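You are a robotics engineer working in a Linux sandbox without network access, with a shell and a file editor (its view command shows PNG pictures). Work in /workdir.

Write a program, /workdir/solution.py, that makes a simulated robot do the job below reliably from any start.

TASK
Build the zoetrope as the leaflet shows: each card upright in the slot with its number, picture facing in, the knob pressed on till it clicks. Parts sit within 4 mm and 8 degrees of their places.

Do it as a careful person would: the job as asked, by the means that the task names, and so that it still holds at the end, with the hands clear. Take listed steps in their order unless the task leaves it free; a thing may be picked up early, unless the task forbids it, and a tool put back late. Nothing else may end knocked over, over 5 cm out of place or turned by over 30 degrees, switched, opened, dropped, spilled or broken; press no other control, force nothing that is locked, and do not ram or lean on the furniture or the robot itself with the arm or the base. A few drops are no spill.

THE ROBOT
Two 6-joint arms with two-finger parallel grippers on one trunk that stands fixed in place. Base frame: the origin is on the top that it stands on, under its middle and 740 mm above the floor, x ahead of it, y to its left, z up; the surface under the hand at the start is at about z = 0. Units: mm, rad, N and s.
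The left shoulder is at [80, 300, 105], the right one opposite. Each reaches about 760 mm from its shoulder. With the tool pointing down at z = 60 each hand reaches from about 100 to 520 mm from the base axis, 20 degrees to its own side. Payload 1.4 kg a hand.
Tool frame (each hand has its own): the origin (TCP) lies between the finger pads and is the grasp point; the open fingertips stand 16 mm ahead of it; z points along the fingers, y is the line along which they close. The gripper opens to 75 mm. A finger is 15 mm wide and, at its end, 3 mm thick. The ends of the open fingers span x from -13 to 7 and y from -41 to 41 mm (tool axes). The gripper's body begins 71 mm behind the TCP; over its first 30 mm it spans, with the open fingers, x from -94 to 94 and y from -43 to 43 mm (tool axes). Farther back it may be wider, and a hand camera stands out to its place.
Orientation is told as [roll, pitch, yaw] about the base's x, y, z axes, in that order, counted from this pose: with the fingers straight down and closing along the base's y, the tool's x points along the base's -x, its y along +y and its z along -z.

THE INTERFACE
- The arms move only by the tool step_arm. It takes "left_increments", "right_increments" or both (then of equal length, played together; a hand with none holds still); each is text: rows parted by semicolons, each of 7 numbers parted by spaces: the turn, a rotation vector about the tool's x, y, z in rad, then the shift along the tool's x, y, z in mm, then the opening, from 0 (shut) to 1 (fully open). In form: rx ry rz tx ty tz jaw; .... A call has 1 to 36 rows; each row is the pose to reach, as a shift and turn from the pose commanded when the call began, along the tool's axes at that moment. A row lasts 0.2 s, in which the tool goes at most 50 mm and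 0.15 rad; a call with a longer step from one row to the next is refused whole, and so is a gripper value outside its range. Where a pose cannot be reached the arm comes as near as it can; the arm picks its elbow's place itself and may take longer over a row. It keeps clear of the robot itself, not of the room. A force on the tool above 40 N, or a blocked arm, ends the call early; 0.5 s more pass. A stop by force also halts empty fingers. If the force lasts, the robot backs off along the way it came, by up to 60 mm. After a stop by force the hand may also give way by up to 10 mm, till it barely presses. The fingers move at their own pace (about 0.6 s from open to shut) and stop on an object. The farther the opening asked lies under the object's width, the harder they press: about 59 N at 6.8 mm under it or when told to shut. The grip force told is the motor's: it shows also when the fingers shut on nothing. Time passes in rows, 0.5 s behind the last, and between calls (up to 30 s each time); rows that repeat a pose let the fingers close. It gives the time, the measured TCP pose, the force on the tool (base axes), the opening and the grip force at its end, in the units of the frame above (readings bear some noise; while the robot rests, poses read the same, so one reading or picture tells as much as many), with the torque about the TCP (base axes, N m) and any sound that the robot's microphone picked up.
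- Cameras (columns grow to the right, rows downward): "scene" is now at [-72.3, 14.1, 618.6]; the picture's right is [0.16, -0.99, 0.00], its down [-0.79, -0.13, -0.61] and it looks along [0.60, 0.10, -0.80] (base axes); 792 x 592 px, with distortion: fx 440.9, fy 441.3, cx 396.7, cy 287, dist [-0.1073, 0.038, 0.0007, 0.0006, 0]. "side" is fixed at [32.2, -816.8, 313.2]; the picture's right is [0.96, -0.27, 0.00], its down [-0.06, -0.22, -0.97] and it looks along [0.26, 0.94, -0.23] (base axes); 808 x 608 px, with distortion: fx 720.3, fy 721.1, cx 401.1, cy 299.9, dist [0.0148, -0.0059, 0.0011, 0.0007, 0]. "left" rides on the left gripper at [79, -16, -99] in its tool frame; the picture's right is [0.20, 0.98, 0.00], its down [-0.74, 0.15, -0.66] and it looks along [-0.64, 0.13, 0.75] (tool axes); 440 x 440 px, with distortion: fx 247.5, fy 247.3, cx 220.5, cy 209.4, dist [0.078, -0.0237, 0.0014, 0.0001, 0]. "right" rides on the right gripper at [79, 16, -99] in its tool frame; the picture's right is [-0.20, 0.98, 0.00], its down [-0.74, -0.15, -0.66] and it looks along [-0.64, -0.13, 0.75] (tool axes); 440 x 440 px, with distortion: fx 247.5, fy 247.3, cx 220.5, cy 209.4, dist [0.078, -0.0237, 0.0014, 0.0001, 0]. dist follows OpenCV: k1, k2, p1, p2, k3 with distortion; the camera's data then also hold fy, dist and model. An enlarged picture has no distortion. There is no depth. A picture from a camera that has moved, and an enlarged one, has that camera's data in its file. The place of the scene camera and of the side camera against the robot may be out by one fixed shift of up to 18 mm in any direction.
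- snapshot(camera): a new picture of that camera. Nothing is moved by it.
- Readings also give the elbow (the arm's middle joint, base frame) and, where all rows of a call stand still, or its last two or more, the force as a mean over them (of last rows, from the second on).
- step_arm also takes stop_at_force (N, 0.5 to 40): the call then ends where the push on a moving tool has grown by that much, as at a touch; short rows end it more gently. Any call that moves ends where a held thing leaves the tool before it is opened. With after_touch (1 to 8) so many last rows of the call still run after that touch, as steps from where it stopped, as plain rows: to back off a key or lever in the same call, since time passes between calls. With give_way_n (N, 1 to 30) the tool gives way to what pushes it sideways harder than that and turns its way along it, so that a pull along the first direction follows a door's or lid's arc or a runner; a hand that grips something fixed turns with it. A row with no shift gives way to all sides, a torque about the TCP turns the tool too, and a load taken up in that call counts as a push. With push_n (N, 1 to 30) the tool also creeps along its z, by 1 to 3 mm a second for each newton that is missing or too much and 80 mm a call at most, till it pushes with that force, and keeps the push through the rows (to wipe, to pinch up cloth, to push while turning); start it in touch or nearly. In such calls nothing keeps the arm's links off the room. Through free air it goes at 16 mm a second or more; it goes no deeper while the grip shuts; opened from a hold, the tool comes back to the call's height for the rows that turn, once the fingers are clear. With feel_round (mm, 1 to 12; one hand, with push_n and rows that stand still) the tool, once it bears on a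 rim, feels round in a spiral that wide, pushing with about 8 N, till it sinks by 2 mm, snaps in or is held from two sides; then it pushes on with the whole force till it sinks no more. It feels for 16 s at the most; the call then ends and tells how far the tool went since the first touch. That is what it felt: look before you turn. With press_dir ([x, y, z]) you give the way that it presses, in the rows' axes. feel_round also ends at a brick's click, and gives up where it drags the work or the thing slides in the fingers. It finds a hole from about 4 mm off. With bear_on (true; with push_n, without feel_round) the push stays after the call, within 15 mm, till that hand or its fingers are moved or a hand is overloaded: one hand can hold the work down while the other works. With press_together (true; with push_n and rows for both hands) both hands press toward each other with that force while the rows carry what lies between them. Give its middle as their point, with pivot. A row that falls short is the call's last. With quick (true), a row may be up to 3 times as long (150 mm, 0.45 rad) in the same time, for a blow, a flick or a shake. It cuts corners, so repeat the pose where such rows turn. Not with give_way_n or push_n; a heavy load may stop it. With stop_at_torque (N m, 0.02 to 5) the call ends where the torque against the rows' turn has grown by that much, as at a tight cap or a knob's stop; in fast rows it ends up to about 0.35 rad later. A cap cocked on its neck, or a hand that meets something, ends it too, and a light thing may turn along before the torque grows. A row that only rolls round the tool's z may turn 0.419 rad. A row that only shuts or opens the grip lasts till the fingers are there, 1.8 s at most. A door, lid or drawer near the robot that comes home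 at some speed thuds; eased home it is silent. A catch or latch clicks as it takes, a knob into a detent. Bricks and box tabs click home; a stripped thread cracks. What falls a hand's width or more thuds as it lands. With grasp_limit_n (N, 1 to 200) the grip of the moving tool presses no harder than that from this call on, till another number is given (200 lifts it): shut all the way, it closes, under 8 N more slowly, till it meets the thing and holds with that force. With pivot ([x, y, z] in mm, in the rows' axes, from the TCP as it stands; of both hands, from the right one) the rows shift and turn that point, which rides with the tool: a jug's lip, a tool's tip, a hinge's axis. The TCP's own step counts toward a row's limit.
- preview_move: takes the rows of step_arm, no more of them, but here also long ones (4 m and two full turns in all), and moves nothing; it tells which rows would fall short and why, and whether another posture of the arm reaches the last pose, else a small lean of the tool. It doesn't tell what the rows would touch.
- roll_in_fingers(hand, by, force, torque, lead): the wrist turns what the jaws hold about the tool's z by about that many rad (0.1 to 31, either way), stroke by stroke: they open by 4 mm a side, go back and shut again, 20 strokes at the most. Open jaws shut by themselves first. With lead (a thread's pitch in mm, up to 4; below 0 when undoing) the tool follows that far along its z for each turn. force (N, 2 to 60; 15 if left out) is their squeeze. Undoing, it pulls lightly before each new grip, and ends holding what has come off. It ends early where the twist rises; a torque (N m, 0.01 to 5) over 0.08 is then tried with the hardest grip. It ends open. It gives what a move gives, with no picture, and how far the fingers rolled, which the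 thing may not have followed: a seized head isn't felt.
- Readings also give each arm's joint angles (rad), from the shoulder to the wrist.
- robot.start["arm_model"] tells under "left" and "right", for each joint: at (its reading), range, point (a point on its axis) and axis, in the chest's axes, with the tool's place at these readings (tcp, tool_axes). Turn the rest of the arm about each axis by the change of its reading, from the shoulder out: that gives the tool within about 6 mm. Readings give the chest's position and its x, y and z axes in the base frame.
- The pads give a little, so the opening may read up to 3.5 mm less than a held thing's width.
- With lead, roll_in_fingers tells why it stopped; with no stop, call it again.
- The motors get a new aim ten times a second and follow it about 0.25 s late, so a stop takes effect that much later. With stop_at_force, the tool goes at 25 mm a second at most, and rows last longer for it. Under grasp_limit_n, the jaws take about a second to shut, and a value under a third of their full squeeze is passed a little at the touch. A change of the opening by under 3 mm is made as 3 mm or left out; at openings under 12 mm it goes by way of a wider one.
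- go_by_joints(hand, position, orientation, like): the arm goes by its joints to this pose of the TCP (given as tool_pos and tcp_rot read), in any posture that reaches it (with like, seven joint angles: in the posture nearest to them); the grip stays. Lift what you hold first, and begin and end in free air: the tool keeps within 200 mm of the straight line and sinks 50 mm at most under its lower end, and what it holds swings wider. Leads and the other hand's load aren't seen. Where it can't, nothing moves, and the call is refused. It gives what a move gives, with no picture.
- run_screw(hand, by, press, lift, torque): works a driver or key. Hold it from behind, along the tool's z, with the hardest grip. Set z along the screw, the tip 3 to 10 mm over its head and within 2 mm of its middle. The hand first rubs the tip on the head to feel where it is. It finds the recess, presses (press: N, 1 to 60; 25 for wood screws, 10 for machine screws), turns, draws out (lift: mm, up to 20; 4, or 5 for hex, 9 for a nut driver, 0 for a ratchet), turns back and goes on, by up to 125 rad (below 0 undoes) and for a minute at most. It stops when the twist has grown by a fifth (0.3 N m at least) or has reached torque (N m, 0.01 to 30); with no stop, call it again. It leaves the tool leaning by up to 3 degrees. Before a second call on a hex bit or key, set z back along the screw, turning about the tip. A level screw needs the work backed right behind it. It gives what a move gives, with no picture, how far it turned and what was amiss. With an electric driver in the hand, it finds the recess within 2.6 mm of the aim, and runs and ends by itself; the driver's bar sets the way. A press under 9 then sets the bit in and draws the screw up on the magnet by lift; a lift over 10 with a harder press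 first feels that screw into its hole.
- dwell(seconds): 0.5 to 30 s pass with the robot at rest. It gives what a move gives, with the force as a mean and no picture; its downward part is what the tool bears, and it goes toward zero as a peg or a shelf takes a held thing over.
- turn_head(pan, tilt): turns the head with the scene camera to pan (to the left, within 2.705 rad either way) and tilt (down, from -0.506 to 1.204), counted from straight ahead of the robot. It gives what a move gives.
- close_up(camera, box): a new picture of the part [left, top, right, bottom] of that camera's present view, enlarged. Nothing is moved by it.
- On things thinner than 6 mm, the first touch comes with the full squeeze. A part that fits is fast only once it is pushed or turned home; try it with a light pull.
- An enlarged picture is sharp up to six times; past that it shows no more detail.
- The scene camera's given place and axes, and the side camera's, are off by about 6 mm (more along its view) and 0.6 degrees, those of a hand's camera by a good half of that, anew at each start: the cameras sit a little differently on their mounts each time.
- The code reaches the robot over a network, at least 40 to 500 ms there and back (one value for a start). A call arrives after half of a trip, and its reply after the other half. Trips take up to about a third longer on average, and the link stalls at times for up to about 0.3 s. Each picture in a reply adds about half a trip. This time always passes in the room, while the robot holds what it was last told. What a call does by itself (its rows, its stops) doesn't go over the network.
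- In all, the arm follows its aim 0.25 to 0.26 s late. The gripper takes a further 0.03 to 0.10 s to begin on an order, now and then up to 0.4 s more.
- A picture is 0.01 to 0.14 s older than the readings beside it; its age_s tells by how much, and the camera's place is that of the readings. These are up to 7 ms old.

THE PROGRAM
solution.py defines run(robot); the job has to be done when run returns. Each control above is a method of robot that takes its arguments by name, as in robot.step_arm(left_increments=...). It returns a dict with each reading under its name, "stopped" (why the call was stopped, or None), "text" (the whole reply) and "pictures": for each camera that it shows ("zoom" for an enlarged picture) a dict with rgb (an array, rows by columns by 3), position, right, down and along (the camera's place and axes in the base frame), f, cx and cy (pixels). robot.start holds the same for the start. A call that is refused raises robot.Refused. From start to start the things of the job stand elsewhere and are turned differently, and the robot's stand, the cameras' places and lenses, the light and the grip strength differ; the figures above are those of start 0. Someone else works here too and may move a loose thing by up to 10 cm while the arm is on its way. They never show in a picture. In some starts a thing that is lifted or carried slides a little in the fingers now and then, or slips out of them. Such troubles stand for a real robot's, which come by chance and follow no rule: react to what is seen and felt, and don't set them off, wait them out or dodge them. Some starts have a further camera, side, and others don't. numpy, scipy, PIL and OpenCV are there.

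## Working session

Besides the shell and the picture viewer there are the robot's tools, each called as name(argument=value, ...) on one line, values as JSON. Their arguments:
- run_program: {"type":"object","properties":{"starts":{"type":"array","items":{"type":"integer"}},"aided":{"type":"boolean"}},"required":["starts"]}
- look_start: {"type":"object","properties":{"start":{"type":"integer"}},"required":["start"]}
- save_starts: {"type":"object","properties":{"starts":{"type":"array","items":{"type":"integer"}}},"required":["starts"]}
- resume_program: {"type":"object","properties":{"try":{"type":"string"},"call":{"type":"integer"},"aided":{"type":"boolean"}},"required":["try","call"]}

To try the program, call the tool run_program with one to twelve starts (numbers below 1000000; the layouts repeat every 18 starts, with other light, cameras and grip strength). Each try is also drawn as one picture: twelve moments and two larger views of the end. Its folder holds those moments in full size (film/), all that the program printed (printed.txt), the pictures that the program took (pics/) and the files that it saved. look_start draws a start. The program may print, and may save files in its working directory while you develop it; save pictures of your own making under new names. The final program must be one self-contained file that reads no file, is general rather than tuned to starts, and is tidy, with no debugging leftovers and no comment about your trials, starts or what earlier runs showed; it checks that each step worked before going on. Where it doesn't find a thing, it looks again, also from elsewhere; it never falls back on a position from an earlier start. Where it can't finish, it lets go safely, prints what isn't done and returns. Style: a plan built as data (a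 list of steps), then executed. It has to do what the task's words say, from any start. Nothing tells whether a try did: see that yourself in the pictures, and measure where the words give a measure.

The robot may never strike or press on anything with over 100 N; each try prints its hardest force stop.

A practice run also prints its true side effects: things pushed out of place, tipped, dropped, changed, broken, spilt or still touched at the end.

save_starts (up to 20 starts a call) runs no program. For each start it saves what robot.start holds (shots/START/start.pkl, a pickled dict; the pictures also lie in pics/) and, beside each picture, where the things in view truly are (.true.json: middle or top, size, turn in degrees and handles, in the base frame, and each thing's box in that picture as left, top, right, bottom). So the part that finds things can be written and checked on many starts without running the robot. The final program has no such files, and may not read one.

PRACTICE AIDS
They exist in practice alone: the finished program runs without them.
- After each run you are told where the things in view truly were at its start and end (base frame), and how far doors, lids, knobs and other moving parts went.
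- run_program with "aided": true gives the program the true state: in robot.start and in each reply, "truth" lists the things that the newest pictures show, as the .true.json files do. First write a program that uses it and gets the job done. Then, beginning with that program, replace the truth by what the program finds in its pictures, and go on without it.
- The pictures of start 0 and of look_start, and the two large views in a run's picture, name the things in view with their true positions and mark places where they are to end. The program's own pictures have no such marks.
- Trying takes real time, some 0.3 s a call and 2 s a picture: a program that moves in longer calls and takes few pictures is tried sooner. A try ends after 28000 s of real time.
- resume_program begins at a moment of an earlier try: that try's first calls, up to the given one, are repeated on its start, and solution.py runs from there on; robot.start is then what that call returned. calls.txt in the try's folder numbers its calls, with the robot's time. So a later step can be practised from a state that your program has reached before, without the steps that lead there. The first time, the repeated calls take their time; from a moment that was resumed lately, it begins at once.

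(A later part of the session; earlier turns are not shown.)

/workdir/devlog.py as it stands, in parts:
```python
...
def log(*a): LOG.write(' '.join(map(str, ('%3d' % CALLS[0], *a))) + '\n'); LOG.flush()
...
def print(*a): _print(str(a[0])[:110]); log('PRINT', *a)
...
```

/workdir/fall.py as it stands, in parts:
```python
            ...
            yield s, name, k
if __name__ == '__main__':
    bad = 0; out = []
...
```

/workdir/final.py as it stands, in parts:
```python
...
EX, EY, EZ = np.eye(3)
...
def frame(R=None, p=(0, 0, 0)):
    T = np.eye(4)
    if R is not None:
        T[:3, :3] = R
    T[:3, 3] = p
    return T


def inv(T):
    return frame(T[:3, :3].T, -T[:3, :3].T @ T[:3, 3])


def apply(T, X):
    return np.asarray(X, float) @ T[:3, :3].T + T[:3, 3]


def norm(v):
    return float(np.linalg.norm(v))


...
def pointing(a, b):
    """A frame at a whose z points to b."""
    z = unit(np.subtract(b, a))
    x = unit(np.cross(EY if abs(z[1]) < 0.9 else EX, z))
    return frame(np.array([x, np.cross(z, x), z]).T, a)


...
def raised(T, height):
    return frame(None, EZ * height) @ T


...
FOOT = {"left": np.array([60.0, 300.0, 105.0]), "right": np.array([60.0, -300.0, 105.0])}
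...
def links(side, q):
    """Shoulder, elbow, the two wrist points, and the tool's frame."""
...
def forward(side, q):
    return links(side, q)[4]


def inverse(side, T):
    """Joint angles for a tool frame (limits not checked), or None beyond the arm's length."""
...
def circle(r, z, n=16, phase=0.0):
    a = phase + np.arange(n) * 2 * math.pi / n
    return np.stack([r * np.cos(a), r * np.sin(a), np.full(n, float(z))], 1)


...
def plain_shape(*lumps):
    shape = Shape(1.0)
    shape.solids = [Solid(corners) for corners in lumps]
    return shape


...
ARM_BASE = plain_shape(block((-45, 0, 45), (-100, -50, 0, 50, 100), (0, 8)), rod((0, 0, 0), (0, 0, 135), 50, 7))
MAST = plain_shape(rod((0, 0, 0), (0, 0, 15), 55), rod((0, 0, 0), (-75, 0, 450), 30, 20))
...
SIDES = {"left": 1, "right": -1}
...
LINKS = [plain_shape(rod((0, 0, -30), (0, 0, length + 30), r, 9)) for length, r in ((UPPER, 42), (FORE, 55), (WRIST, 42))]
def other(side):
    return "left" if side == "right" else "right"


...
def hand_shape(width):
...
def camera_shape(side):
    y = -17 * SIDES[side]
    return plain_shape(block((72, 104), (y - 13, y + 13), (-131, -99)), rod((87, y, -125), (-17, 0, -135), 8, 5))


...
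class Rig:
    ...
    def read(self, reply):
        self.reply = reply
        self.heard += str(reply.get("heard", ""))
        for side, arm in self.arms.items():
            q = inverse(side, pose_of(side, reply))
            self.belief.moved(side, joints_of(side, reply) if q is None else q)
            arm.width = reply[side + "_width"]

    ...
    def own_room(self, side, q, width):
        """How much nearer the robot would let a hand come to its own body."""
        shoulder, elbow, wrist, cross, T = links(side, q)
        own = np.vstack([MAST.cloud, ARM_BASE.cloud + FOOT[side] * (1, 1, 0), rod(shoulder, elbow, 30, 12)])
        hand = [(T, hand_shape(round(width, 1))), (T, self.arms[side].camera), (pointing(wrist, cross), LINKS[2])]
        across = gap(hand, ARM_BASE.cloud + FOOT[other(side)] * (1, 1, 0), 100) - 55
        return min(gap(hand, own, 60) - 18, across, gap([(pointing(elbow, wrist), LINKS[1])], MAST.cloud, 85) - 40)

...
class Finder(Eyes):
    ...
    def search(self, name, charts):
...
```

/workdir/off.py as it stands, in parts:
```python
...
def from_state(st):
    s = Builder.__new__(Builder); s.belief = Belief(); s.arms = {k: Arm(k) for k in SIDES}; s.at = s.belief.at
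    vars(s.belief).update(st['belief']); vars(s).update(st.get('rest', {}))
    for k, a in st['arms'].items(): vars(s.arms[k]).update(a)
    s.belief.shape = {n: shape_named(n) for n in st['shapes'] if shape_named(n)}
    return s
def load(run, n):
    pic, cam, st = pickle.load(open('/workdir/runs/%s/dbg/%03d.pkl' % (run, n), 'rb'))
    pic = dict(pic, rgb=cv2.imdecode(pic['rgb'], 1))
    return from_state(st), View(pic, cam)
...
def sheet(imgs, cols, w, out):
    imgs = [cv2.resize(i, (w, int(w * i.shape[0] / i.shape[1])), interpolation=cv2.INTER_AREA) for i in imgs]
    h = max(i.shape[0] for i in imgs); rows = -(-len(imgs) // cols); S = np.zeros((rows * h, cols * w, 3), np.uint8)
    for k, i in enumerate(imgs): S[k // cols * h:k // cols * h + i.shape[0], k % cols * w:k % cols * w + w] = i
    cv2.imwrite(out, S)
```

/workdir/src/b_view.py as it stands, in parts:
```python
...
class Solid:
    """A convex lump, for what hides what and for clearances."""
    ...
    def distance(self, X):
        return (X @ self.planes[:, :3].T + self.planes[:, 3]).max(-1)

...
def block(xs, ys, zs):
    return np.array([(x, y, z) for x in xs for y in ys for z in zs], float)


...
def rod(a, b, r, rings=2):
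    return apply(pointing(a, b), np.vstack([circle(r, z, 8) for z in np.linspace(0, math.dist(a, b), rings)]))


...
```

```bash
cd /workdir && tail -5 runs/022_start0/log.txt | cut -c1-200; cat > t60.py <<'EOF'
from off import *
import re, collections
def shorts(t, hs):
    m = re.search(r'fall short: rows? ([\d, to-]+)\(', t)
    if not m: return []
    return [hs[int(k) - 1] for k in re.findall(r'\d+', m.group(1))]
D = pickle.load(open('runs/022_start13/prev.pkl', 'rb'))
if __name__ == '__main__':
    c = collections.Counter(re.sub(r'[-\d.]+', '#', d[-1])[:110] for d in D)
    for t, n in c.most_common(12): print(n, t)
    s = from_state(pickle.load(open('runs/021_start13/state_4.pkl', 'rb')))
    for tag, side, G, hs, t in D:
        if tag == 'collar':
            sh = shorts(t, hs); q = inverse(side, G)
            if len(sh) < 3: print(side, 'z', G[:3, 2], 'x', G[:3, 0], 'q', q, sh, 'own %.0f' % s.own_room(side, q, 39))
EOF
python3 t60.py
```

```text
  7  drive right by [ 81.8 439.7 -69.5] short [ 1.6 -1.6 -0.6] dq [  0.3   1.2   1.    1.  -13.7   0.7] F [1.7, 0.6, 2.4] w 39.2 4.5s
  7 right 519 119.14482378959656
  7 right 869 186.11942434310913
  8  drive right by [ -78.4 -441.6   69.4] short [2.6 0.4 0.6] dq [ 0.9 -1.1 -0.7 -1.2 13.2 -4.1] F [0.1, 3.7, -2.9] w 39.2 4.1s
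  8 190.2556722164154
335 every row is in reach
63 right hand would fall short: row #, #, #, #, #, #, #, #, # (row #: the arm would meet the robot's body; short 
52 left hand would fall short: row #, #, #, #, #, #, #, #, # (row #: the arm would meet the robot's body; short b
47 left hand would fall short: row #, #, #, #, #, #, #, # (row #: the arm would meet the robot's body; short by #
38 left hand would fall short: row #, #, #, #, #, #, # (row #: the arm would meet the robot's body; short by # mm
38 right hand would fall short: row #, #, #, #, #, #, #, # (row #: the arm would meet the robot's body; short by 
27 left hand would fall short: row #, #, #, #, #, # (row #: the arm would meet the robot's body; short by # mm an
27 right hand would fall short: row #, #, #, #, #, # (row #: the arm would meet the robot's body; short by # mm a
25 right hand would fall short: row #, #, #, #, # (row #: the arm would meet the robot's body; short by # mm and 
22 left hand would fall short: row #, #, #, #, # (row #: the arm would meet the robot's body; short by # mm and #
21 left hand would fall short: row #, # (row #: the arm would meet the robot's body; short by # mm and # rad; no 
20 right hand would fall short: row #, #, #, #, #, #, # (row #: the arm would meet the robot's body; short by # m
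left z [-0.6  0.4 -0.7] x [-0.6  0.4  0.7] q [-1.1  0.4  2.2  1.2 -0.4  0.4] [] own 6
left z [-0.7  0.2 -0.7] x [-0.7  0.2  0.7] q [-1.   0.3  2.3  1.1 -0.5  0.6] [] own 3
left z [ 0.5 -0.1 -0.9] x [ 0.8 -0.2  0.5] q [-2.5 -0.   2.5  1.   0.4 -0.9] [] own -4
left z [ 0.5 -0.  -0.9] x [ 0.9 -0.   0.5] q [-2.4  0.1  2.4  1.   0.4 -0.7] [] own 4
left z [-0.2  0.4 -0.9] x [-0.4  0.8  0.5] q [-1.4  0.3  2.2  1.2 -0.2  0.3] [] own -9
left z [-0.4  0.4 -0.9] x [-0.6  0.6  0.5] q [-1.3  0.2  2.2  1.1 -0.3  0.5] [] own 11
left z [-0.4  0.3 -0.9] x [-0.7  0.4  0.5] q [-1.2  0.2  2.3  1.1 -0.3  0.6] [] own 7
left z [-0.5  0.1 -0.9] x [-0.8  0.2  0.5] q [-1.1  0.1  2.4  1.  -0.4  0.7] [] own 3
left z [-0.3  0.  -1. ] x [-1.   0.   0.3] q [-1.2 -0.3  2.6  1.  -0.2  1.2] [10, 0] own 4
left z [ 0.2 -0.1 -1. ] x [ 0.8 -0.5  0.3] q [-2.3 -0.4  2.6  1.   0.3 -1.3] [0] own -3
left z [ 0.2 -0.1 -1. ] x [ 0.9 -0.3  0.3] q [-2.3 -0.3  2.6  1.   0.2 -1.1] [] own -3
left z [ 0.3 -0.  -1. ] x [ 1.  -0.   0.3] q [-2.2 -0.2  2.5  1.   0.2 -0.9] [] own 0
left z [ 0.2  0.1 -1. ] x [0.9 0.3 0.3] q [-2.1 -0.1  2.4  1.   0.2 -0.7] [] own -18
left z [ 0.   0.3 -1. ] x [0.  1.  0.3] q [-1.7  0.1  2.3  1.1 -0.   0.1] [0] own -42
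left z [-0.1  0.2 -1. ] x [-0.2  0.9  0.3] q [-1.6  0.   2.3  1.1 -0.1  0.3] [0] own -21
left z [-0.1  0.2 -1. ] x [-0.5  0.8  0.3] q [-1.5  0.   2.3  1.  -0.1  0.4] [] own -1
left z [-0.2  0.2 -1. ] x [-0.7  0.7  0.3] q [-1.4 -0.   2.4  1.  -0.1  0.6] [] own 10
left z [-0.2  0.1 -1. ] x [-0.8  0.5  0.3] q [-1.3 -0.1  2.4  1.  -0.2  0.8] [] own 12
left z [-0.2  0.1 -1. ] x [-0.9  0.3  0.3] q [-1.2 -0.2  2.5  1.  -0.2  1. ] [0] own 4
left z [ 0.  0. -1.] x [-1.  0.  0.] q [-1.4 -0.4  2.6  1.  -0.   1.4] [0] own 5
left z [ 0.  0. -1.] x [ 0.7 -0.7  0. ] q [-2.  -0.5  2.6  1.  -0.  -1.9] [10, 0] own -7
left z [ 0.  0. -1.] x [ 0.9 -0.5  0. ] q [-2.  -0.5  2.6  1.  -0.  -1.6] [0] own 5
left z [ 0.  0. -1.] x [ 1.  -0.3  0. ] q [-2.  -0.4  2.6  1.  -0.  -1.4] [] own -1
left z [ 0.  0. -1.] x [ 1. -0.  0.] q [-2.  -0.4  2.5  1.  -0.  -1.1] [] own 5
left z [ 0.  0. -1.] x [1.  0.3 0. ] q [-2.  -0.3  2.5  0.9 -0.  -0.9] [] own 9
left z [ 0.  0. -1.] x [0.9 0.5 0. ] q [-1.9 -0.3  2.5  0.9 -0.  -0.7] [] own -2
left z [ 0.  0. -1.] x [0.7 0.7 0. ] q [-1.9 -0.2  2.5  0.9 -0.  -0.5] [] own -6
left z [ 0.  0. -1.] x [0. 1. 0.] q [-1.7 -0.2  2.5  0.9 -0.   0.1] [] own -11
left z [ 0.  0. -1.] x [-0.3  1.   0. ] q [-1.6 -0.2  2.5  0.9 -0.   0.3] [] own -2
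left z [ 0.  0. -1.] x [-0.5  0.9  0. ] q [-1.6 -0.3  2.5  0.9 -0.   0.5] [] own 4
left z [ 0.  0. -1.] x [-0.7  0.7  0. ] q [-1.5 -0.3  2.5  0.9 -0.   0.8] [] own 9
left z [ 0.  0. -1.] x [-0.9  0.5  0. ] q [-1.5 -0.3  2.5  0.9 -0.   1. ] [0] own 12
left z [ 0.  0. -1.] x [-1.   0.3  0. ] q [-1.5 -0.4  2.5  1.  -0.   1.2] [] own 8
left z [ 0.3  0.  -1. ] x [-1.   0.  -0.3] q [-1.8 -0.4  2.5  1.1  0.3  1.8] [0] own 5
left z [ 0.2  0.1 -1. ] x [-0.9 -0.2 -0.3] q [-1.8 -0.4  2.5  1.1  0.2  2. ] [10, 0] own 2
left z [-0.2  0.1 -1. ] x [ 0.8 -0.5 -0.3] q [-1.7 -0.4  2.5  1.1 -0.2 -2. ] [] own 7
left z [-0.2  0.1 -1. ] x [ 0.9 -0.3 -0.3] q [-1.7 -0.4  2.6  1.  -0.3 -1.7] [] own 2
left z [-0.3  0.  -1. ] x [ 1.  -0.  -0.3] q [-1.7 -0.4  2.6  1.  -0.3 -1.4] [0] own 4
left z [-0.2 -0.1 -1. ] x [ 0.9  0.3 -0.3] q [-1.7 -0.5  2.6  0.9 -0.2 -1.2] [0] own 3
left z [-0.2 -0.1 -1. ] x [ 0.8  0.5 -0.3] q [-1.7 -0.5  2.6  0.9 -0.2 -0.9] [] own 1
left z [ 0.1 -0.2 -1. ] x [-0.2  0.9 -0.3] q [-1.8 -0.5  2.6  0.8  0.1  0.4] [] own -0
left z [ 0.1 -0.2 -1. ] x [-0.5  0.8 -0.3] q [-1.8 -0.5  2.6  0.9  0.2  0.7] [0] own 4
left z [ 0.2 -0.2 -1. ] x [-0.7  0.7 -0.3] q [-1.8 -0.5  2.6  0.9  0.2  1. ] [10, 0] own 4
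left z [ 0.2 -0.1 -1. ] x [-0.8  0.5 -0.3] q [-1.8 -0.5  2.6  0.9  0.2  1.2] [0] own 11
left z [ 0.2 -0.1 -1. ] x [-0.9  0.3 -0.3] q [-1.8 -0.4  2.6  1.   0.3  1.5] [] own 7
left z [-0.5  0.  -0.9] x [ 0.9 -0.  -0.5] q [-1.4 -0.4  2.6  1.1 -0.5 -1.8] [10, 0] own 3
left z [-0.4 -0.2 -0.9] x [ 0.8  0.4 -0.5] q [-1.4 -0.6  2.7  0.9 -0.5 -1.2] [10, 0] own 8
left z [ 0.1 -0.5 -0.9] x [-0.2  0.8 -0.5] q [-1.9 -0.8  2.8  0.8  0.3  0.6] [10, 0] own -0
left z [ 0.4 -0.3 -0.9] x [-0.7  0.4 -0.5] q [-2.1 -0.5  2.6  1.   0.5  1.6] [10, 0] own 8
left z [ 0.5 -0.1 -0.9] x [-0.8  0.2 -0.5] q [-2.1 -0.3  2.5  1.1  0.5  1.9] [] own 4
left z [ 0.6 -0.4 -0.7] x [-0.6  0.4 -0.7] q [-2.4 -0.3  2.6  1.1  0.7  2. ] [10, 0] own 6
right z [-0.6  0.4 -0.7] x [-0.6  0.4  0.7] q [ 1.3  0.6  1.8  0.5  0.8 -1.9] [] own -31
right z [-0.7  0.2 -0.7] x [-0.7  0.2  0.7] q [ 1.3  0.8  1.5  0.9  0.8 -1.5] [] own -34
right z [-0.4  0.3 -0.9] x [-0.7  0.4  0.5] q [ 1.4  0.6  1.7  0.7  0.5 -1.9] [] own -30
right z [-0.5  0.1 -0.9] x [-0.8  0.2  0.5] q [ 1.3  0.7  1.5  1.   0.5 -1.6] [] own -34
right z [-0.3  0.  -1. ] x [-1.   0.   0.3] q [ 1.4  0.8  1.2  1.2  0.3 -1.4] [10, 0] own -33
right z [ 0.2  0.1 -1. ] x [0.9 0.3 0.3] q [ 1.8  0.7  1.3  1.1 -0.3  1.6] [0] own -86
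right z [ 0.2  0.1 -1. ] x [0.8 0.5 0.3] q [ 1.8  0.6  1.5  1.  -0.3  1.9] [] own -85
right z [-0.2  0.1 -1. ] x [-0.8  0.5  0.3] q [ 1.4  0.6  1.6  0.9  0.2 -2. ] [] own -25
right z [-0.2  0.1 -1. ] x [-0.9  0.3  0.3] q [ 1.4  0.7  1.4  1.   0.3 -1.7] [0] own -33
right z [ 0.  0. -1.] x [ 1. -0.  0.] q [ 1.7  0.8  1.1  1.2 -0.   1.4] [] own -60
right z [ 0.  0. -1.] x [1.  0.3 0. ] q [ 1.7  0.7  1.2  1.2 -0.   1.7] [] own -59
right z [ 0.  0. -1.] x [0.9 0.5 0. ] q [ 1.7  0.7  1.3  1.1 -0.   2. ] [] own -58
right z [ 0.  0. -1.] x [-1.   0.3  0. ] q [ 1.5  0.7  1.3  1.2 -0.  -1.8] [70] own -29
right z [-0.1  0.5 -0.9] x [ 0.2 -0.8 -0.5] q [1.6 0.4 1.7 0.4 0.1 0.2] [] own -28
right z [-0.2  0.4 -0.9] x [ 0.4 -0.8 -0.5] q [1.6 0.5 1.7 0.5 0.3 0.5] [] own -40
right z [-0.4  0.4 -0.9] x [ 0.6 -0.6 -0.5] q [1.5 0.5 1.6 0.6 0.4 0.7] [] own -33
right z [-0.4  0.2 -0.9] x [ 0.8 -0.4 -0.5] q [1.5 0.6 1.5 0.8 0.5 1. ] [120] own -31
right z [-0.4  0.6 -0.7] x [ 0.4 -0.6 -0.7] q [1.5 0.3 2.  0.1 0.4 0.4] [] own -30
right z [-0.5  0.5 -0.7] x [ 0.5 -0.5 -0.7] q [1.5 0.4 1.9 0.3 0.6 0.7] [] own -26
right z [-0.6  0.4 -0.7] x [ 0.6 -0.4 -0.7] q [1.4 0.5 1.7 0.6 0.7 1.1] [] own -25
right z [-0.7  0.2 -0.7] x [ 0.7 -0.2 -0.7] q [1.4 0.7 1.4 0.9 0.8 1.4] [] own -32
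right z [-0.4  0.8 -0.5] x [ 0.2 -0.4 -0.9] q [ 1.4  0.3  2.3 -0.4  0.5  0.4] [] own -29
right z [-0.6  0.6 -0.5] x [ 0.4 -0.4 -0.9] q [ 1.4  0.4  2.1 -0.1  0.8  0.6] [] own -25
right z [-0.8  0.4 -0.5] x [ 0.4 -0.2 -0.9] q [1.3 0.5 1.9 0.3 1.  1. ] [] own -25
right z [-0.8  0.2 -0.5] x [ 0.5 -0.1 -0.9] q [1.3 0.7 1.5 0.9 1.  1.5] [] own -33
```

```bash
cd /workdir && grep -n "class Solid" -A28 src/b_view.py; grep -n "^def rod" -A6 src/b_view.py; grep -n "def cloud" -B1 -A8 src/b_view.py; cat > t61.py <<'EOF'
from off import *
import re
def shorts(t):
    m = re.search(r'fall short: rows? ([\d, to-]+)\(', t)
    return [int(k) - 1 for k in re.findall(r'\d+', m.group(1))] if m else []
OK, BAD = [], []
for run in ('022_start13', '022_start0'):
    for tag, side, G, hs, t in pickle.load(open(f'runs/{run}/prev.pkl', 'rb')):
        if tag == 'collar' and run.endswith('t0'): continue
        sh = shorts(t)
        if sh and 'body' not in t: continue
        ok = [k for k in range(len(hs)) if k not in sh]
        OK += [(side, inverse(side, raised(G, hs[k]))) for k in ok[-1:]]
        if sh and sh[0] > 0:
            by, ang = map(float, re.search(r'short by ([\d.]+) mm and ([\d.]+)', t).groups())
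            BAD.append((side, inverse(side, raised(G, hs[sh[0]])), by, ang, hs[sh[0] - 1] - hs[sh[0]]))
for V, G, t in pickle.load(open('runs/008_start0/prev.pkl', 'rb')):
    sh = shorts(t)
    if 1 not in sh: OK.append(('left', inverse('left', G), 75))
    elif 0 not in sh:
        by, ang = map(float, re.search(r'short by ([\d.]+) mm and ([\d.]+)', t).groups()); BAD.append(('left', inverse('left', G), by, ang, 99, 75))
if __name__ == '__main__':
    print(len(OK), len(BAD))
    def dense(shape):
        out = []
        for so in shape.solids:
            h = ConvexHull(so.corners)
            for tri in h.simplices:
                a, b, c = so.corners[tri]; n = int(max(norm(a - b), norm(a - c), norm(b - c)) / 9) + 1
                out += [a + (b - a) * i / n + (c - a) * j / n for i in range(n + 1) for j in range(n + 1 - i)]
        return np.unique(np.round(np.array(out) / 2) * 2, axis=0)
    hull = plain_shape(np.vstack([block((-45, 45), (-100, 100), (0, 8)), rod((0, 0, 0), (0, 0, 58), 35)]))
    H = {}
    for w in (39, 75):
        hs = hand_shape(w); H[w] = [dense(plain_shape(*[so.corners for so in grp])) for grp in (hs.solids[2:], hs.solids[:1], hs.solids[1:2])]
    CAM = {s: dense(camera_shape(s)) for s in SIDES}; WR, FO = dense(LINKS[2]), dense(LINKS[1])
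    def feats(side, q, w=39):
        shoulder, elbow, wrist, cross, T = links(side, q)
        parts = [apply(T, X) for X in (*H[w], CAM[side])] + [apply(pointing(wrist, cross), WR), apply(pointing(elbow, wrist), FO)]
        obs = [(frame(None, FOOT[side] * (1, 1, 0)), hull.solids[0]), (frame(None, FOOT[side] * (1, 1, 0)), ARM_BASE.solids[1]), (frame(), Solid(rod(shoulder, elbow, 30, 2))),
               (frame(), MAST.solids[0]), (frame(), MAST.solids[1]), (frame(None, FOOT[other(side)] * (1, 1, 0)), hull.solids[0]), (frame(None, FOOT[other(side)] * (1, 1, 0)), ARM_BASE.solids[1])]
        return [[so.distance(apply(inv(F), X)).min() for F, so in obs] for X in parts]
    A = np.array([feats(*o) for o in OK]); B = np.array([feats(b[0], b[1], *b[5:]) for b in BAD])
    pickle.dump((A, B), open('v/ab.pkl', 'wb'))
    print('rows: fingers rail motor camera wrist fore; cols: hull base upper mastfoot mast hull2 base2'); print(A.min(0))
    lo = np.percentile(A, 0.3, axis=0); print(lo)
    m = (B - lo).reshape(len(B), -1); print(np.percentile(m.min(1), (5, 25, 50, 75, 90, 95, 100))); print(np.bincount(m.argmin(1), minlength=42).reshape(6, 7))
    print(np.percentile([b[2] for b in BAD], (0, 5, 25, 50, 75)))
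EOF
python3 t61.py
```

```text
61:class Solid:
62-    """A convex lump, for what hides what and for clearances."""
63-
64-    def __init__(self, corners):
65-        self.corners = np.asarray(corners, float)
66-        self.planes = np.unique(ConvexHull(self.corners).equations.round(5), axis=0)
67-        self.middle = (self.corners.min(0) + self.corners.max(0)) / 2
68-        self.radius = np.linalg.norm(self.corners - self.middle, axis=1).max()
69-
70-    def distance(self, X):
71-        return (X @ self.planes[:, :3].T + self.planes[:, 3]).max(-1)
72-
73-    def hides(self, X, eye, grow):
74-        way = eye - X
75-        t = np.clip(dots(self.middle - X, way) / dots(way, way), 0, 1)
76-        near = np.linalg.norm(X + t[:, None] * way - self.middle, axis=1) < self.radius + max(grow, 0)
77-        if near.any():
78-            out = X[near] @ self.planes[:, :3].T + self.planes[:, 3] - grow
79-            rate = way[near] @ self.planes[:, :3].T + 1e-9
80-            t = -out / rate
81-            near[near] = np.where(rate < 0, t, 0).max(1).clip(0) < np.where(rate > 0, t, 1).min(1).clip(None, 1)
82-        return near
83-
84-
85-def block(xs, ys, zs):
86-    return np.array([(x, y, z) for x in xs for y in ys for z in zs], float)
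87-
88-
89-def circle(r, z, n=16, phase=0.0):
94:def rod(a, b, r, rings=2):
95-    return apply(pointing(a, b), np.vstack([circle(r, z, 8) for z in np.linspace(0, math.dist(a, b), rings)]))
96-
97-
98-class Shape:
99-    """Points on a part's edges. Each has two faces, and cues for when the first, the second or both show."""
100-
105-    @cached_property
106:    def cloud(self):
107-        """Points that stand for the part in clearances and in framing pictures."""
108-        points = np.vstack([solid.corners for solid in self.solids] + [self.rows[:, :3]])
109-        return points[np.unique(np.floor(points / 4), axis=0, return_index=True)[1]]
110-
111-    @cached_property
112-    def middle(self):
113-        return (self.cloud.min(0) + self.cloud.max(0)) / 2
114-
1240 541
rows: fingers rail motor camera wrist fore; cols: hull base upper mastfoot mast hull2 base2
[[ -4.3   2.2  10.6   0.3 -14.9   6.   -5.2]
 [ 12.5   2.7  11.3   1.  -26.5  34.6   5.2]
 [ 55.2  14.8  25.5  31.7 -15.   69.7  36. ]
 [  6.3  -3.   -3.3   3.  -27.1  29.2   7.3]
 [ 75.5  10.   19.3  59.  -19.8  95.2  31.6]
 [ 97.6  18.4 -27.6  99.9 -27.6 145.4  65. ]]
[[  3.5   3.6  12.9   4.4 -13.1  12.7  14.4]
 [ 17.3   7.7  17.   12.9 -17.1  41.7  25.6]
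 [ 61.4  23.6  33.1  49.3   0.1  82.8  59.4]
 [ 16.9   2.5   2.   10.  -17.5  63.9  48.7]
 [ 78.8  18.9  32.2  72.2  -9.6 113.1  66.4]
 [119.4  39.9 -27.6 108.2 -27.1 164.1  76.5]]
[-14.8  -2.4   0.9   2.1   2.8   3.2   4.7]
[[  6   9  20   7  12   1   2]
 [  2   7  10   3  12   4   2]
 [  1   1   2   0   4   0   6]
 [  4  30  30   1  10   0   2]
 [  0   0   2   0   3   0   0]
 [  0   1 335   0   8   2   2]]
[ 3.  4.  6. 10. 14.]
```

```bash
cd /workdir && sed -i 's/ok = \[k for k in range(len(hs)) if k not in sh\]/ok = list(range(sh[0] if sh else len(hs)))/; s/m = (B - lo)/B[:, 5, 2] = 99; m = (B - lo)/' t61.py && python3 t61.py && cat > t62.py <<'EOF'
from t61 import *
import matplotlib; matplotlib.use('Agg'); import matplotlib.pyplot as plt
EOF
python3 -c "import matplotlib; print(matplotlib.__version__)"; python3 -c "import sklearn" ; python3 -c "import torch"; python3 -c "import jax"
```

```text
1240 541
rows: fingers rail motor camera wrist fore; cols: hull base upper mastfoot mast hull2 base2
[[ -4.3   2.2  10.6   0.3 -14.9   6.   -5.2]
 [ 12.5   2.7  11.3   1.  -26.5  34.6   5.2]
 [ 55.2  14.8  25.5  31.7 -15.   69.7  36. ]
 [  6.3  -3.   -3.3   3.  -27.1  29.2   7.3]
 [ 75.5  10.   19.3  59.  -19.8  95.2  31.6]
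 [ 97.6  18.4 -27.6  99.9 -27.6 145.4  65. ]]
[[  3.5   3.6  12.9   4.4 -13.1  12.7  14.4]
 [ 17.3   7.7  17.   12.9 -17.1  41.7  25.6]
 [ 61.4  23.6  33.1  49.3   0.1  82.8  59.4]
 [ 16.9   2.5   2.   10.  -17.5  63.9  48.7]
 [ 78.8  18.9  32.2  72.2  -9.6 113.1  66.4]
 [119.4  39.9 -27.6 108.2 -27.1 164.1  76.5]]
[-14.8  -2.4   4.2  14.   20.   22.4  28.8]
[[37  9 51 53 61  5  2]
 [ 4  8 35 10 33  5  6]
 [ 6  3  8  2  6  0  6]
 [ 8 43 46 11 40  0  4]
 [ 0  4  3  0  9  0  0]
 [ 0  1  0  0 17  2  3]]
[ 3.  4.  6. 10. 14.]Traceback (most recent call last):
  File "<string>", line 1, in <module>
    import matplotlib; print(matplotlib.__version__)
    ^^^^^^^^^^^^^^^^^
ModuleNotFoundError: No module named 'matplotlib'
Traceback (most recent call last):
  File "<string>", line 1, in <module>
    import sklearn
ModuleNotFoundError: No module named 'sklearn'
Traceback (most recent call last):
  File "<string>", line 1, in <module>
    import torch
ModuleNotFoundError: No module named 'torch'
Traceback (most recent call last):
  File "<string>", line 1, in <module>
    import jax
ModuleNotFoundError: No module named 'jax'
```

```bash
cd /workdir && cat > t62.py <<'EOF'
from t61 import *
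def dense(shape, step=6):
    out = []
    for so in shape.solids:
        h = ConvexHull(so.corners)
        for tri in h.simplices:
            a, b, c = so.corners[tri]; n = int(max(norm(a - b), norm(a - c), norm(b - c)) / step) + 1
            out += [a + (b - a) * i / n + (c - a) * j / n for i in range(n + 1) for j in range(n + 1 - i)]
    return np.unique(np.round(np.array(out) / 2) * 2, axis=0)
if __name__ == '__main__':
    A, B = pickle.load(open('v/ab.pkl', 'rb'))
    print(np.sort(A[:, :4, 4].min(1))[:60])
    H = dense(hand_shape(39)); CAM = {s: dense(camera_shape(s)) for s in SIDES}
    edges = [0, 20, 50, 100, 150, 220, 300]; ims = [np.zeros((200, 400)) for _ in edges[1:]]
    for o in OK:
        side, q = o[:2]; T = forward(side, q); X = apply(T, np.vstack([H, CAM[side]])) * (1, SIDES[side], 1)
        for im, a, b in zip(ims, edges, edges[1:]):
            Y = X[(X[:, 2] >= a) & (X[:, 2] < b)]; r, c = ((200 - Y[:, 0]) / 2).astype(int), ((400 - Y[:, 1]) / 2).astype(int)
            k = (r >= 0) & (r < 200) & (c >= 0) & (c < 400); m = np.zeros_like(im); m[r[k], c[k]] = 1; im += m
    out = []
    for im, a in zip(ims, edges):
        g = cv2.cvtColor(cv2.resize(np.where(im > 0, np.clip(70 + 25 * im, 0, 255), 0).astype(np.uint8), None, fx=1.5, fy=1.5), cv2.COLOR_GRAY2BGR)
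        for p in ((0, 0), (60, 300), (60, -300)):
            for r in (50, 100): cv2.circle(g, (int((400 - p[1]) * .75), int((200 - p[0]) * .75)), int(r * .75), (0, 0, 255))
        cv2.putText(g, str(a), (5, 290), 0, .6, (0, 255, 0)); out.append(g)
    sheet(out, 2, 600, 'v/m.png')
EOF
python3 t62.py
```

```text
[-27.1 -26.5 -23.6 -20.5 -19.1 -19.  -17.6 -17.5 -17.5 -17.4 -17.  -16.3 -15.9 -15.3 -15.  -14.9 -14.9 -14.7 -14.6 -14.3 -14.1 -14.1 -14.  -13.9 -13.8 -13.6 -13.6 -13.  -12.9 -12.8 -12.6 -12.5 -12.5 -12.1 -12.1 -12.
 -11.8 -11.8 -11.1 -10.9 -10.9 -10.7 -10.6 -10.6 -10.3 -10.1  -9.9  -9.9  -9.9  -9.8  -9.7  -9.2  -9.   -9.   -8.8  -8.7  -8.4  -8.4  -8.2  -8.1]
```

View /workdir/v/m.png

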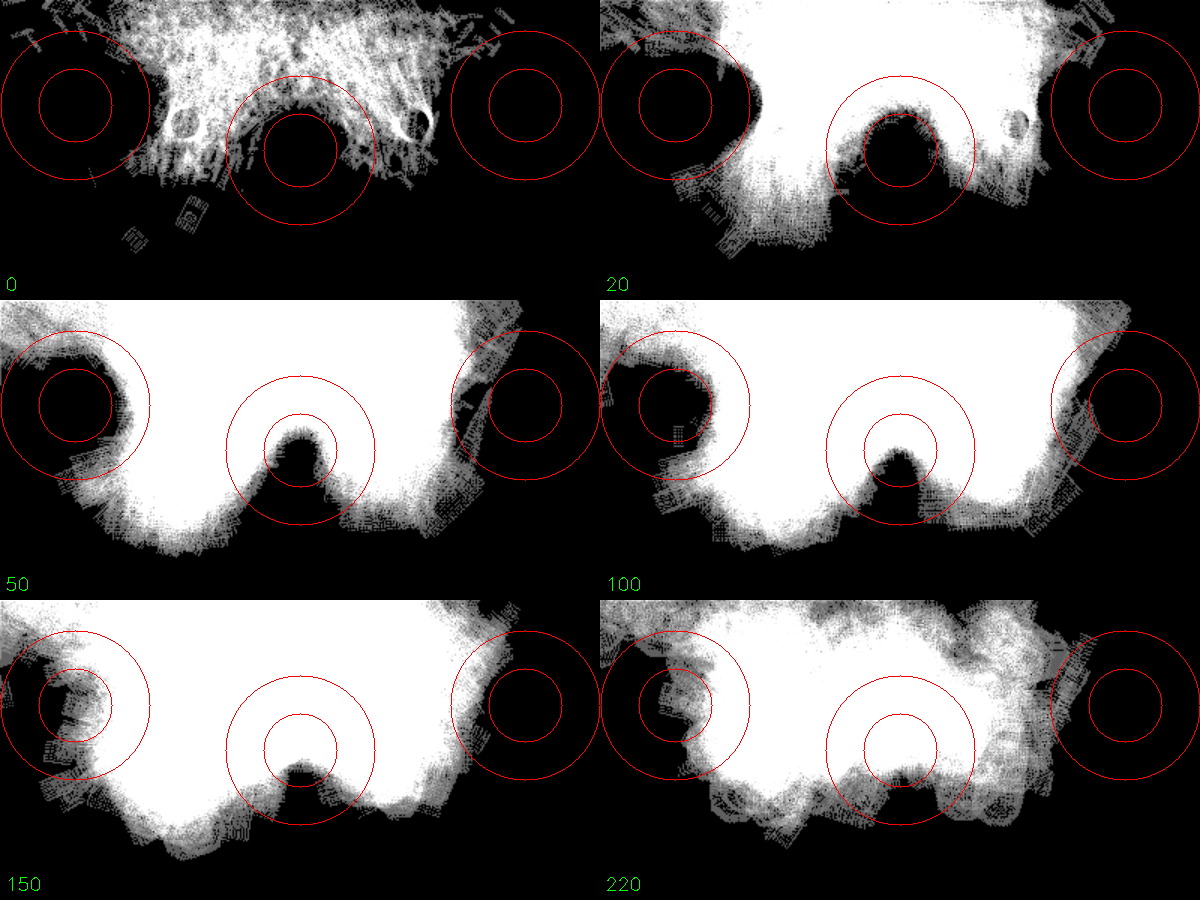

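```bash
cd /workdir && cat > t63.py <<'EOF'
from t61 import *
from scipy.optimize import least_squares
S = [(o[0], o[1], (o[2:] or (39,))[0], 0) for o in OK] + [(b[0], b[1], (b[5:] or (39,))[0], b[2]) for b in BAD]
bad = np.array([s[3] > 0 for s in S]); by = np.array([s[3] for s in S]); W = np.array([s[2] for s in S], float)
Q = np.array([s[1] * ((1,) * 6 if s[0] == 'left' else (-1, 1, 1, 1, -1, -1)) for s in S])
L = [links('left', q) for q in Q]; SH, EL, WR, CR = (np.array([l[k] for l in L]) for k in range(4)); T = np.array([l[4] for l in L])
def seg(X, a, b):
    d = b - a; t = np.clip(((X - a) * d).sum(-1) / (d * d).sum(-1), 0, 1); return np.linalg.norm(X - a - t[..., None] * d, axis=-1)
def box(X, lo, hi): d = np.maximum(np.array(lo) - X, X - np.array(hi)); return np.linalg.norm(np.maximum(d, 0), axis=-1) + np.minimum(d.max(-1), 0)
P0 = dict(f0=[-1, 2, 13, 6], f1=[-12, 4, -10, 18], f2=[-25, 9, -35, 28], f3=[-75, 17, -60, 20], f4=[-10, 17, -60, 20], r0=[-90, 25, -78, 20], r1=[-10, 25, -78, 20], m0=[-44, 0, -120, 35], m1=[-44, 0, -170, 35],
          c0=[88, -17, -115, 22], c1=[50, -10, -128, 10], c2=[10, -5, -133, 10], wrist=[42, 42], fore=[45], plate=[45, 100, 8], base=[20, 100, 45], upper=[30, 0], foot=[55, 15], mast=[0, -150, 30], margin=[5, 5])
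keys = list(P0); x0 = np.concatenate([P0[k] for k in keys]).astype(float)
def unpack(x): return dict(zip(keys, np.split(x, np.cumsum([len(P0[k]) for k in keys])[:-1])))
def dist(x):
    p = unpack(x); C, R, N = [], [], []
    for k in keys[:12]:
        for s in ((1, -1) if k[0] in 'fr' else (1,)):
            c = np.tile(p[k][:3], (len(S), 1)); c[:, 1] = s * (c[:, 1] + W / 2 * (k[0] == 'f'))
            C.append(np.einsum('nij,nj->ni', T[:, :3, :3], c) + T[:, :3, 3]); R.append(p[k][3]); N.append(k)
    C += [CR, WR] + [WR + (EL - WR) * t for t in (.15, .3, .45, .6)]; R += [*p['wrist']] + [p['fore'][0]] * 4; N += ['cross', 'wrist'] + ['fore'] * 4
    X = np.stack(C, 1); R = np.array(R); a, b, h = p['plate']; D = []
    for f, m in zip(((60, 300, 0), (60, -300, 0)), p['margin']):
        D += [box(X - f, (-a, -b, -9), (a, b, h)) - m, seg(X - f, EZ * p['base'][0], EZ * p['base'][1]) - p['base'][2] - m]
    D += [seg(X, SH[:, None], EL[:, None]) - p['upper'][0] - 5, box(np.stack([np.hypot(X[..., 0], X[..., 1]), X[..., 2]], -1), (-9, -9), p['foot']) - 5, seg(X, np.array([p['mast'][0], 0, 0]), np.array([p['mast'][1], 0, 450])) - p['mast'][2] - 5]
    return np.stack(D, -1) - R[:, None], N
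def res(x):
    d = dist(x)[0].reshape(len(S), -1); d = d.min(1) - 1.0 * np.log(np.exp(-(d - d.min(1, keepdims=True)) / 1.0).sum(1))
    return np.concatenate([np.logaddexp(0, np.where(bad, d, -d) / 1.5), (x - x0) / 25])
if __name__ == '__main__':
    r = least_squares(res, x0, loss='soft_l1', max_nfev=30, diff_step=None, x_scale=10)
    for k, v in unpack(r.x).items(): print(k, v)
    D, N = dist(r.x); d = D.reshape(len(S), -1).min(1)
    print('ok', np.percentile(d[~bad], (0, 1, 5, 25, 50))); print('bad', np.percentile(d[bad], (50, 75, 95, 99, 100)))
    import collections; print(collections.Counter((N[i // 7], 'plate base plate2 base2 upper foot mast'.split()[i % 7]) for i in D[bad].reshape(bad.sum(), -1).argmin(1)))
    pickle.dump(r.x, open('v/x.pkl', 'wb'))
EOF
time python3 t63.py
```

```text
f0 [-1.3 -1.   6.2 13.9]
f1 [ -1.4  -1.9 -27.4  20.2]
f2 [-35.3   4.4 -30.4  17.8]
f3 [-73.3  14.8 -62.2  20.4]
f4 [  1.4  25.5 -59.4  11.3]
r0 [-82.   25.8 -69.3  23.4]
r1 [-14.6  22.3 -76.6  14.6]
m0 [ -44.   -0. -120.   35.]
m1 [ -44.    0. -170.   35.]
c0 [  84.   -18.3 -113.6   18.5]
c1 [  42.    -3.3 -118.6   16.4]
c2 [  10.   -5. -133.   10.]
wrist [50.9 43.4]
fore [14.6]
plate [14.2 93.3 41.3]
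base [ 20.  116.7  26.6]
upper [36.5  0. ]
foot [46.4 40.3]
mast [  34.3 -153.1   18.4]
margin [17.2 18.4]
ok [-12.   -4.4  -1.3   3.2  10. ]
bad [-3.2 -0.3  4.4 21.  37.9]
Counter({('c0', 'upper'): 71, ('f0', 'plate'): 53, ('f0', 'foot'): 41, ('r0', 'mast'): 40, ('c0', 'mast'): 39, ('f1', 'plate'): 37, ('f2', 'plate'): 30, ('f0', 'plate2'): 25, ('f4', 'mast'): 24, ('f4', 'upper'): 19, ('f0', 'mast'): 18, ('f3', 'mast'): 18, ('f3', 'upper'): 17, ('r0', 'foot'): 10, ('c1', 'upper'): 10, ('f1', 'foot'): 9, ('c0', 'foot'): 9, ('f3', 'plate'): 8, ('fore', 'upper'): 7, ('cross', 'mast'): 7, ('f3', 'plate2'): 6, ('f3', 'foot'): 4, ('f4', 'plate'): 4, ('f2', 'foot'): 4, ('c0', 'plate'): 4, ('f2', 'mast'): 4, ('f4', 'base'): 4, ('c0', 'base'): 3, ('f1', 'mast'): 3, ('r0', 'upper'): 2, ('f2', 'plate2'): 2, ('f1', 'plate2'): 2, ('f4', 'foot'): 1, ('f2', 'upper'): 1, ('f1', 'upper'): 1, ('r0', 'plate'): 1, ('c1', 'mast'): 1, ('f4', 'plate2'): 1, ('c1', 'base'): 1})
real	0m36.104s
user	0m35.772s
sys	0m3.009s
```

```bash
cd /workdir && grep -n "MAST\|ARM_BASE\|own_room" src/* | cut -c1-160; python3 - <<'EOF'
s = open('/workdir/t63.py').read()
s = s.replace("plate=[45, 100, 8]", "plate=[65, 10, 45]").replace("box(X - f, (-a, -b, -9), (a, b, h)) - m", "seg(X - f, np.array([0, -a, b]), np.array([0, a, b])) - h - m")
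s = s.replace("foot=[55, 15], mast=[0, -150, 30]", "foot=[0, 5, 55], mast=[34, -153, 18]").replace("box(np.stack([np.hypot(X[..., 0], X[..., 1]), X[..., 2]], -1), (-9, -9), p['foot']) - 5", "np.linalg.norm(X - (p['foot'][0], 0, p['foot'][1]), axis=-1) - p['foot'][2] - 5").replace("fore=[45]", "fore=[25]")
s = s.replace("    return np.stack(D, -1) - R[:, None], N", "    D[4][:, -4:] = 200\n    return np.stack(D, -1) - R[:, None], N").replace('max_nfev=30', 'max_nfev=50')
open('/workdir/t63.py', 'w').write(s)
EOF
python3 t63.py
```

```text
src/d_kit.py:205:ARM_BASE = plain_shape(block((-45, 0, 45), (-100, -50, 0, 50, 100), (0, 8)), rod((0, 0, 0), (0, 0, 135), 50, 7))
src/d_kit.py:206:MAST = plain_shape(rod((0, 0, 0), (0, 0, 15), 55), rod((0, 0, 0), (-75, 0, 450), 30, 20))
src/f_rig.py:113:        return [(hand, fingers), (hand, arm.camera), *limbs[::-1], (frame(None, FOOT[side] * (1, 1, 0)), ARM_BASE)]
src/f_rig.py:132:    def own_room(self, side, q, width):
src/f_rig.py:135:        own = np.vstack([MAST.cloud, ARM_BASE.cloud + FOOT[side] * (1, 1, 0), rod(shoulder, elbow, 30, 12)])
src/f_rig.py:137:        across = gap(hand, ARM_BASE.cloud + FOOT[other(side)] * (1, 1, 0), 100) - 55
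src/f_rig.py:138:        return min(gap(hand, own, 60) - 18, across, gap([(pointing(elbow, wrist), LINKS[1])], MAST.cloud, 85) - 40)
src/f_rig.py:145:        return min(gap(bodies, cloud), gap(bodies, shy_of, 80) / 2, self.headroom(bodies), 2 * self.own_room(side, q, width))
src/h_plan.py:94:        rooms = (gap(bodies, cloud, 20) - 1, self.own_room(side, q, width) / 4, self.headroom(bodies[1:]) / 3 - 2)
f0 [-1.5  0.2 10.  10.1]
f1 [  0.9   0.2 -22.   16.6]
f2 [-32.9   6.  -25.6  13.4]
f3 [-64.   14.8 -59.4  18.7]
f4 [  2.7  27.5 -59.2   8.3]
r0 [-82.2  27.  -68.8  22.3]
r1 [-14.2  23.1 -77.   15.3]
m0 [ -44.   -0. -120.   35.]
m1 [ -44.    0. -170.   35.]
c0 [  81.9  -17.9 -114.9   18.5]
c1 [  38.4   -2.3 -117.7   17.4]
c2 [  10.   -5. -133.   10.]
wrist [50.8 42.6]
fore [33.5]
plate [75.3 27.  42.2]
base [ 20.  100.6  37.7]
upper [38.2 -0. ]
foot [-1.9 15.4 51.1]
mast [  35.9 -154.3   18.8]
margin [-0.5  0.4]
ok [-9.9 -4.4 -1.6  3.3 10.2]
bad [-2.8 -0.2  4.5 21.4 43.2]
Counter({('c0', 'upper'): 74, ('f0', 'plate'): 51, ('f1', 'plate'): 42, ('r0', 'mast'): 41, ('f0', 'foot'): 40, ('c0', 'mast'): 37, ('f2', 'plate'): 26, ('f4', 'mast'): 24, ('f0', 'plate2'): 22, ('f4', 'upper'): 20, ('f0', 'mast'): 17, ('f3', 'mast'): 17, ('f3', 'upper'): 11, ('c1', 'upper'): 11, ('cross', 'mast'): 11, ('c0', 'foot'): 10, ('r0', 'foot'): 9, ('r0', 'upper'): 9, ('f1', 'foot'): 9, ('f3', 'plate'): 9, ('f4', 'plate'): 6, ('c0', 'plate'): 5, ('f1', 'mast'): 5, ('r0', 'plate'): 5, ('f3', 'plate2'): 4, ('fore', 'mast'): 4, ('f2', 'plate2'): 3, ('f2', 'foot'): 3, ('f2', 'mast'): 3, ('r0', 'plate2'): 2, ('f1', 'plate2'): 2, ('f3', 'foot'): 2, ('c1', 'mast'): 2, ('f4', 'foot'): 1, ('f1', 'upper'): 1, ('cross', 'upper'): 1, ('f4', 'plate2'): 1, ('r1', 'upper'): 1})
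```

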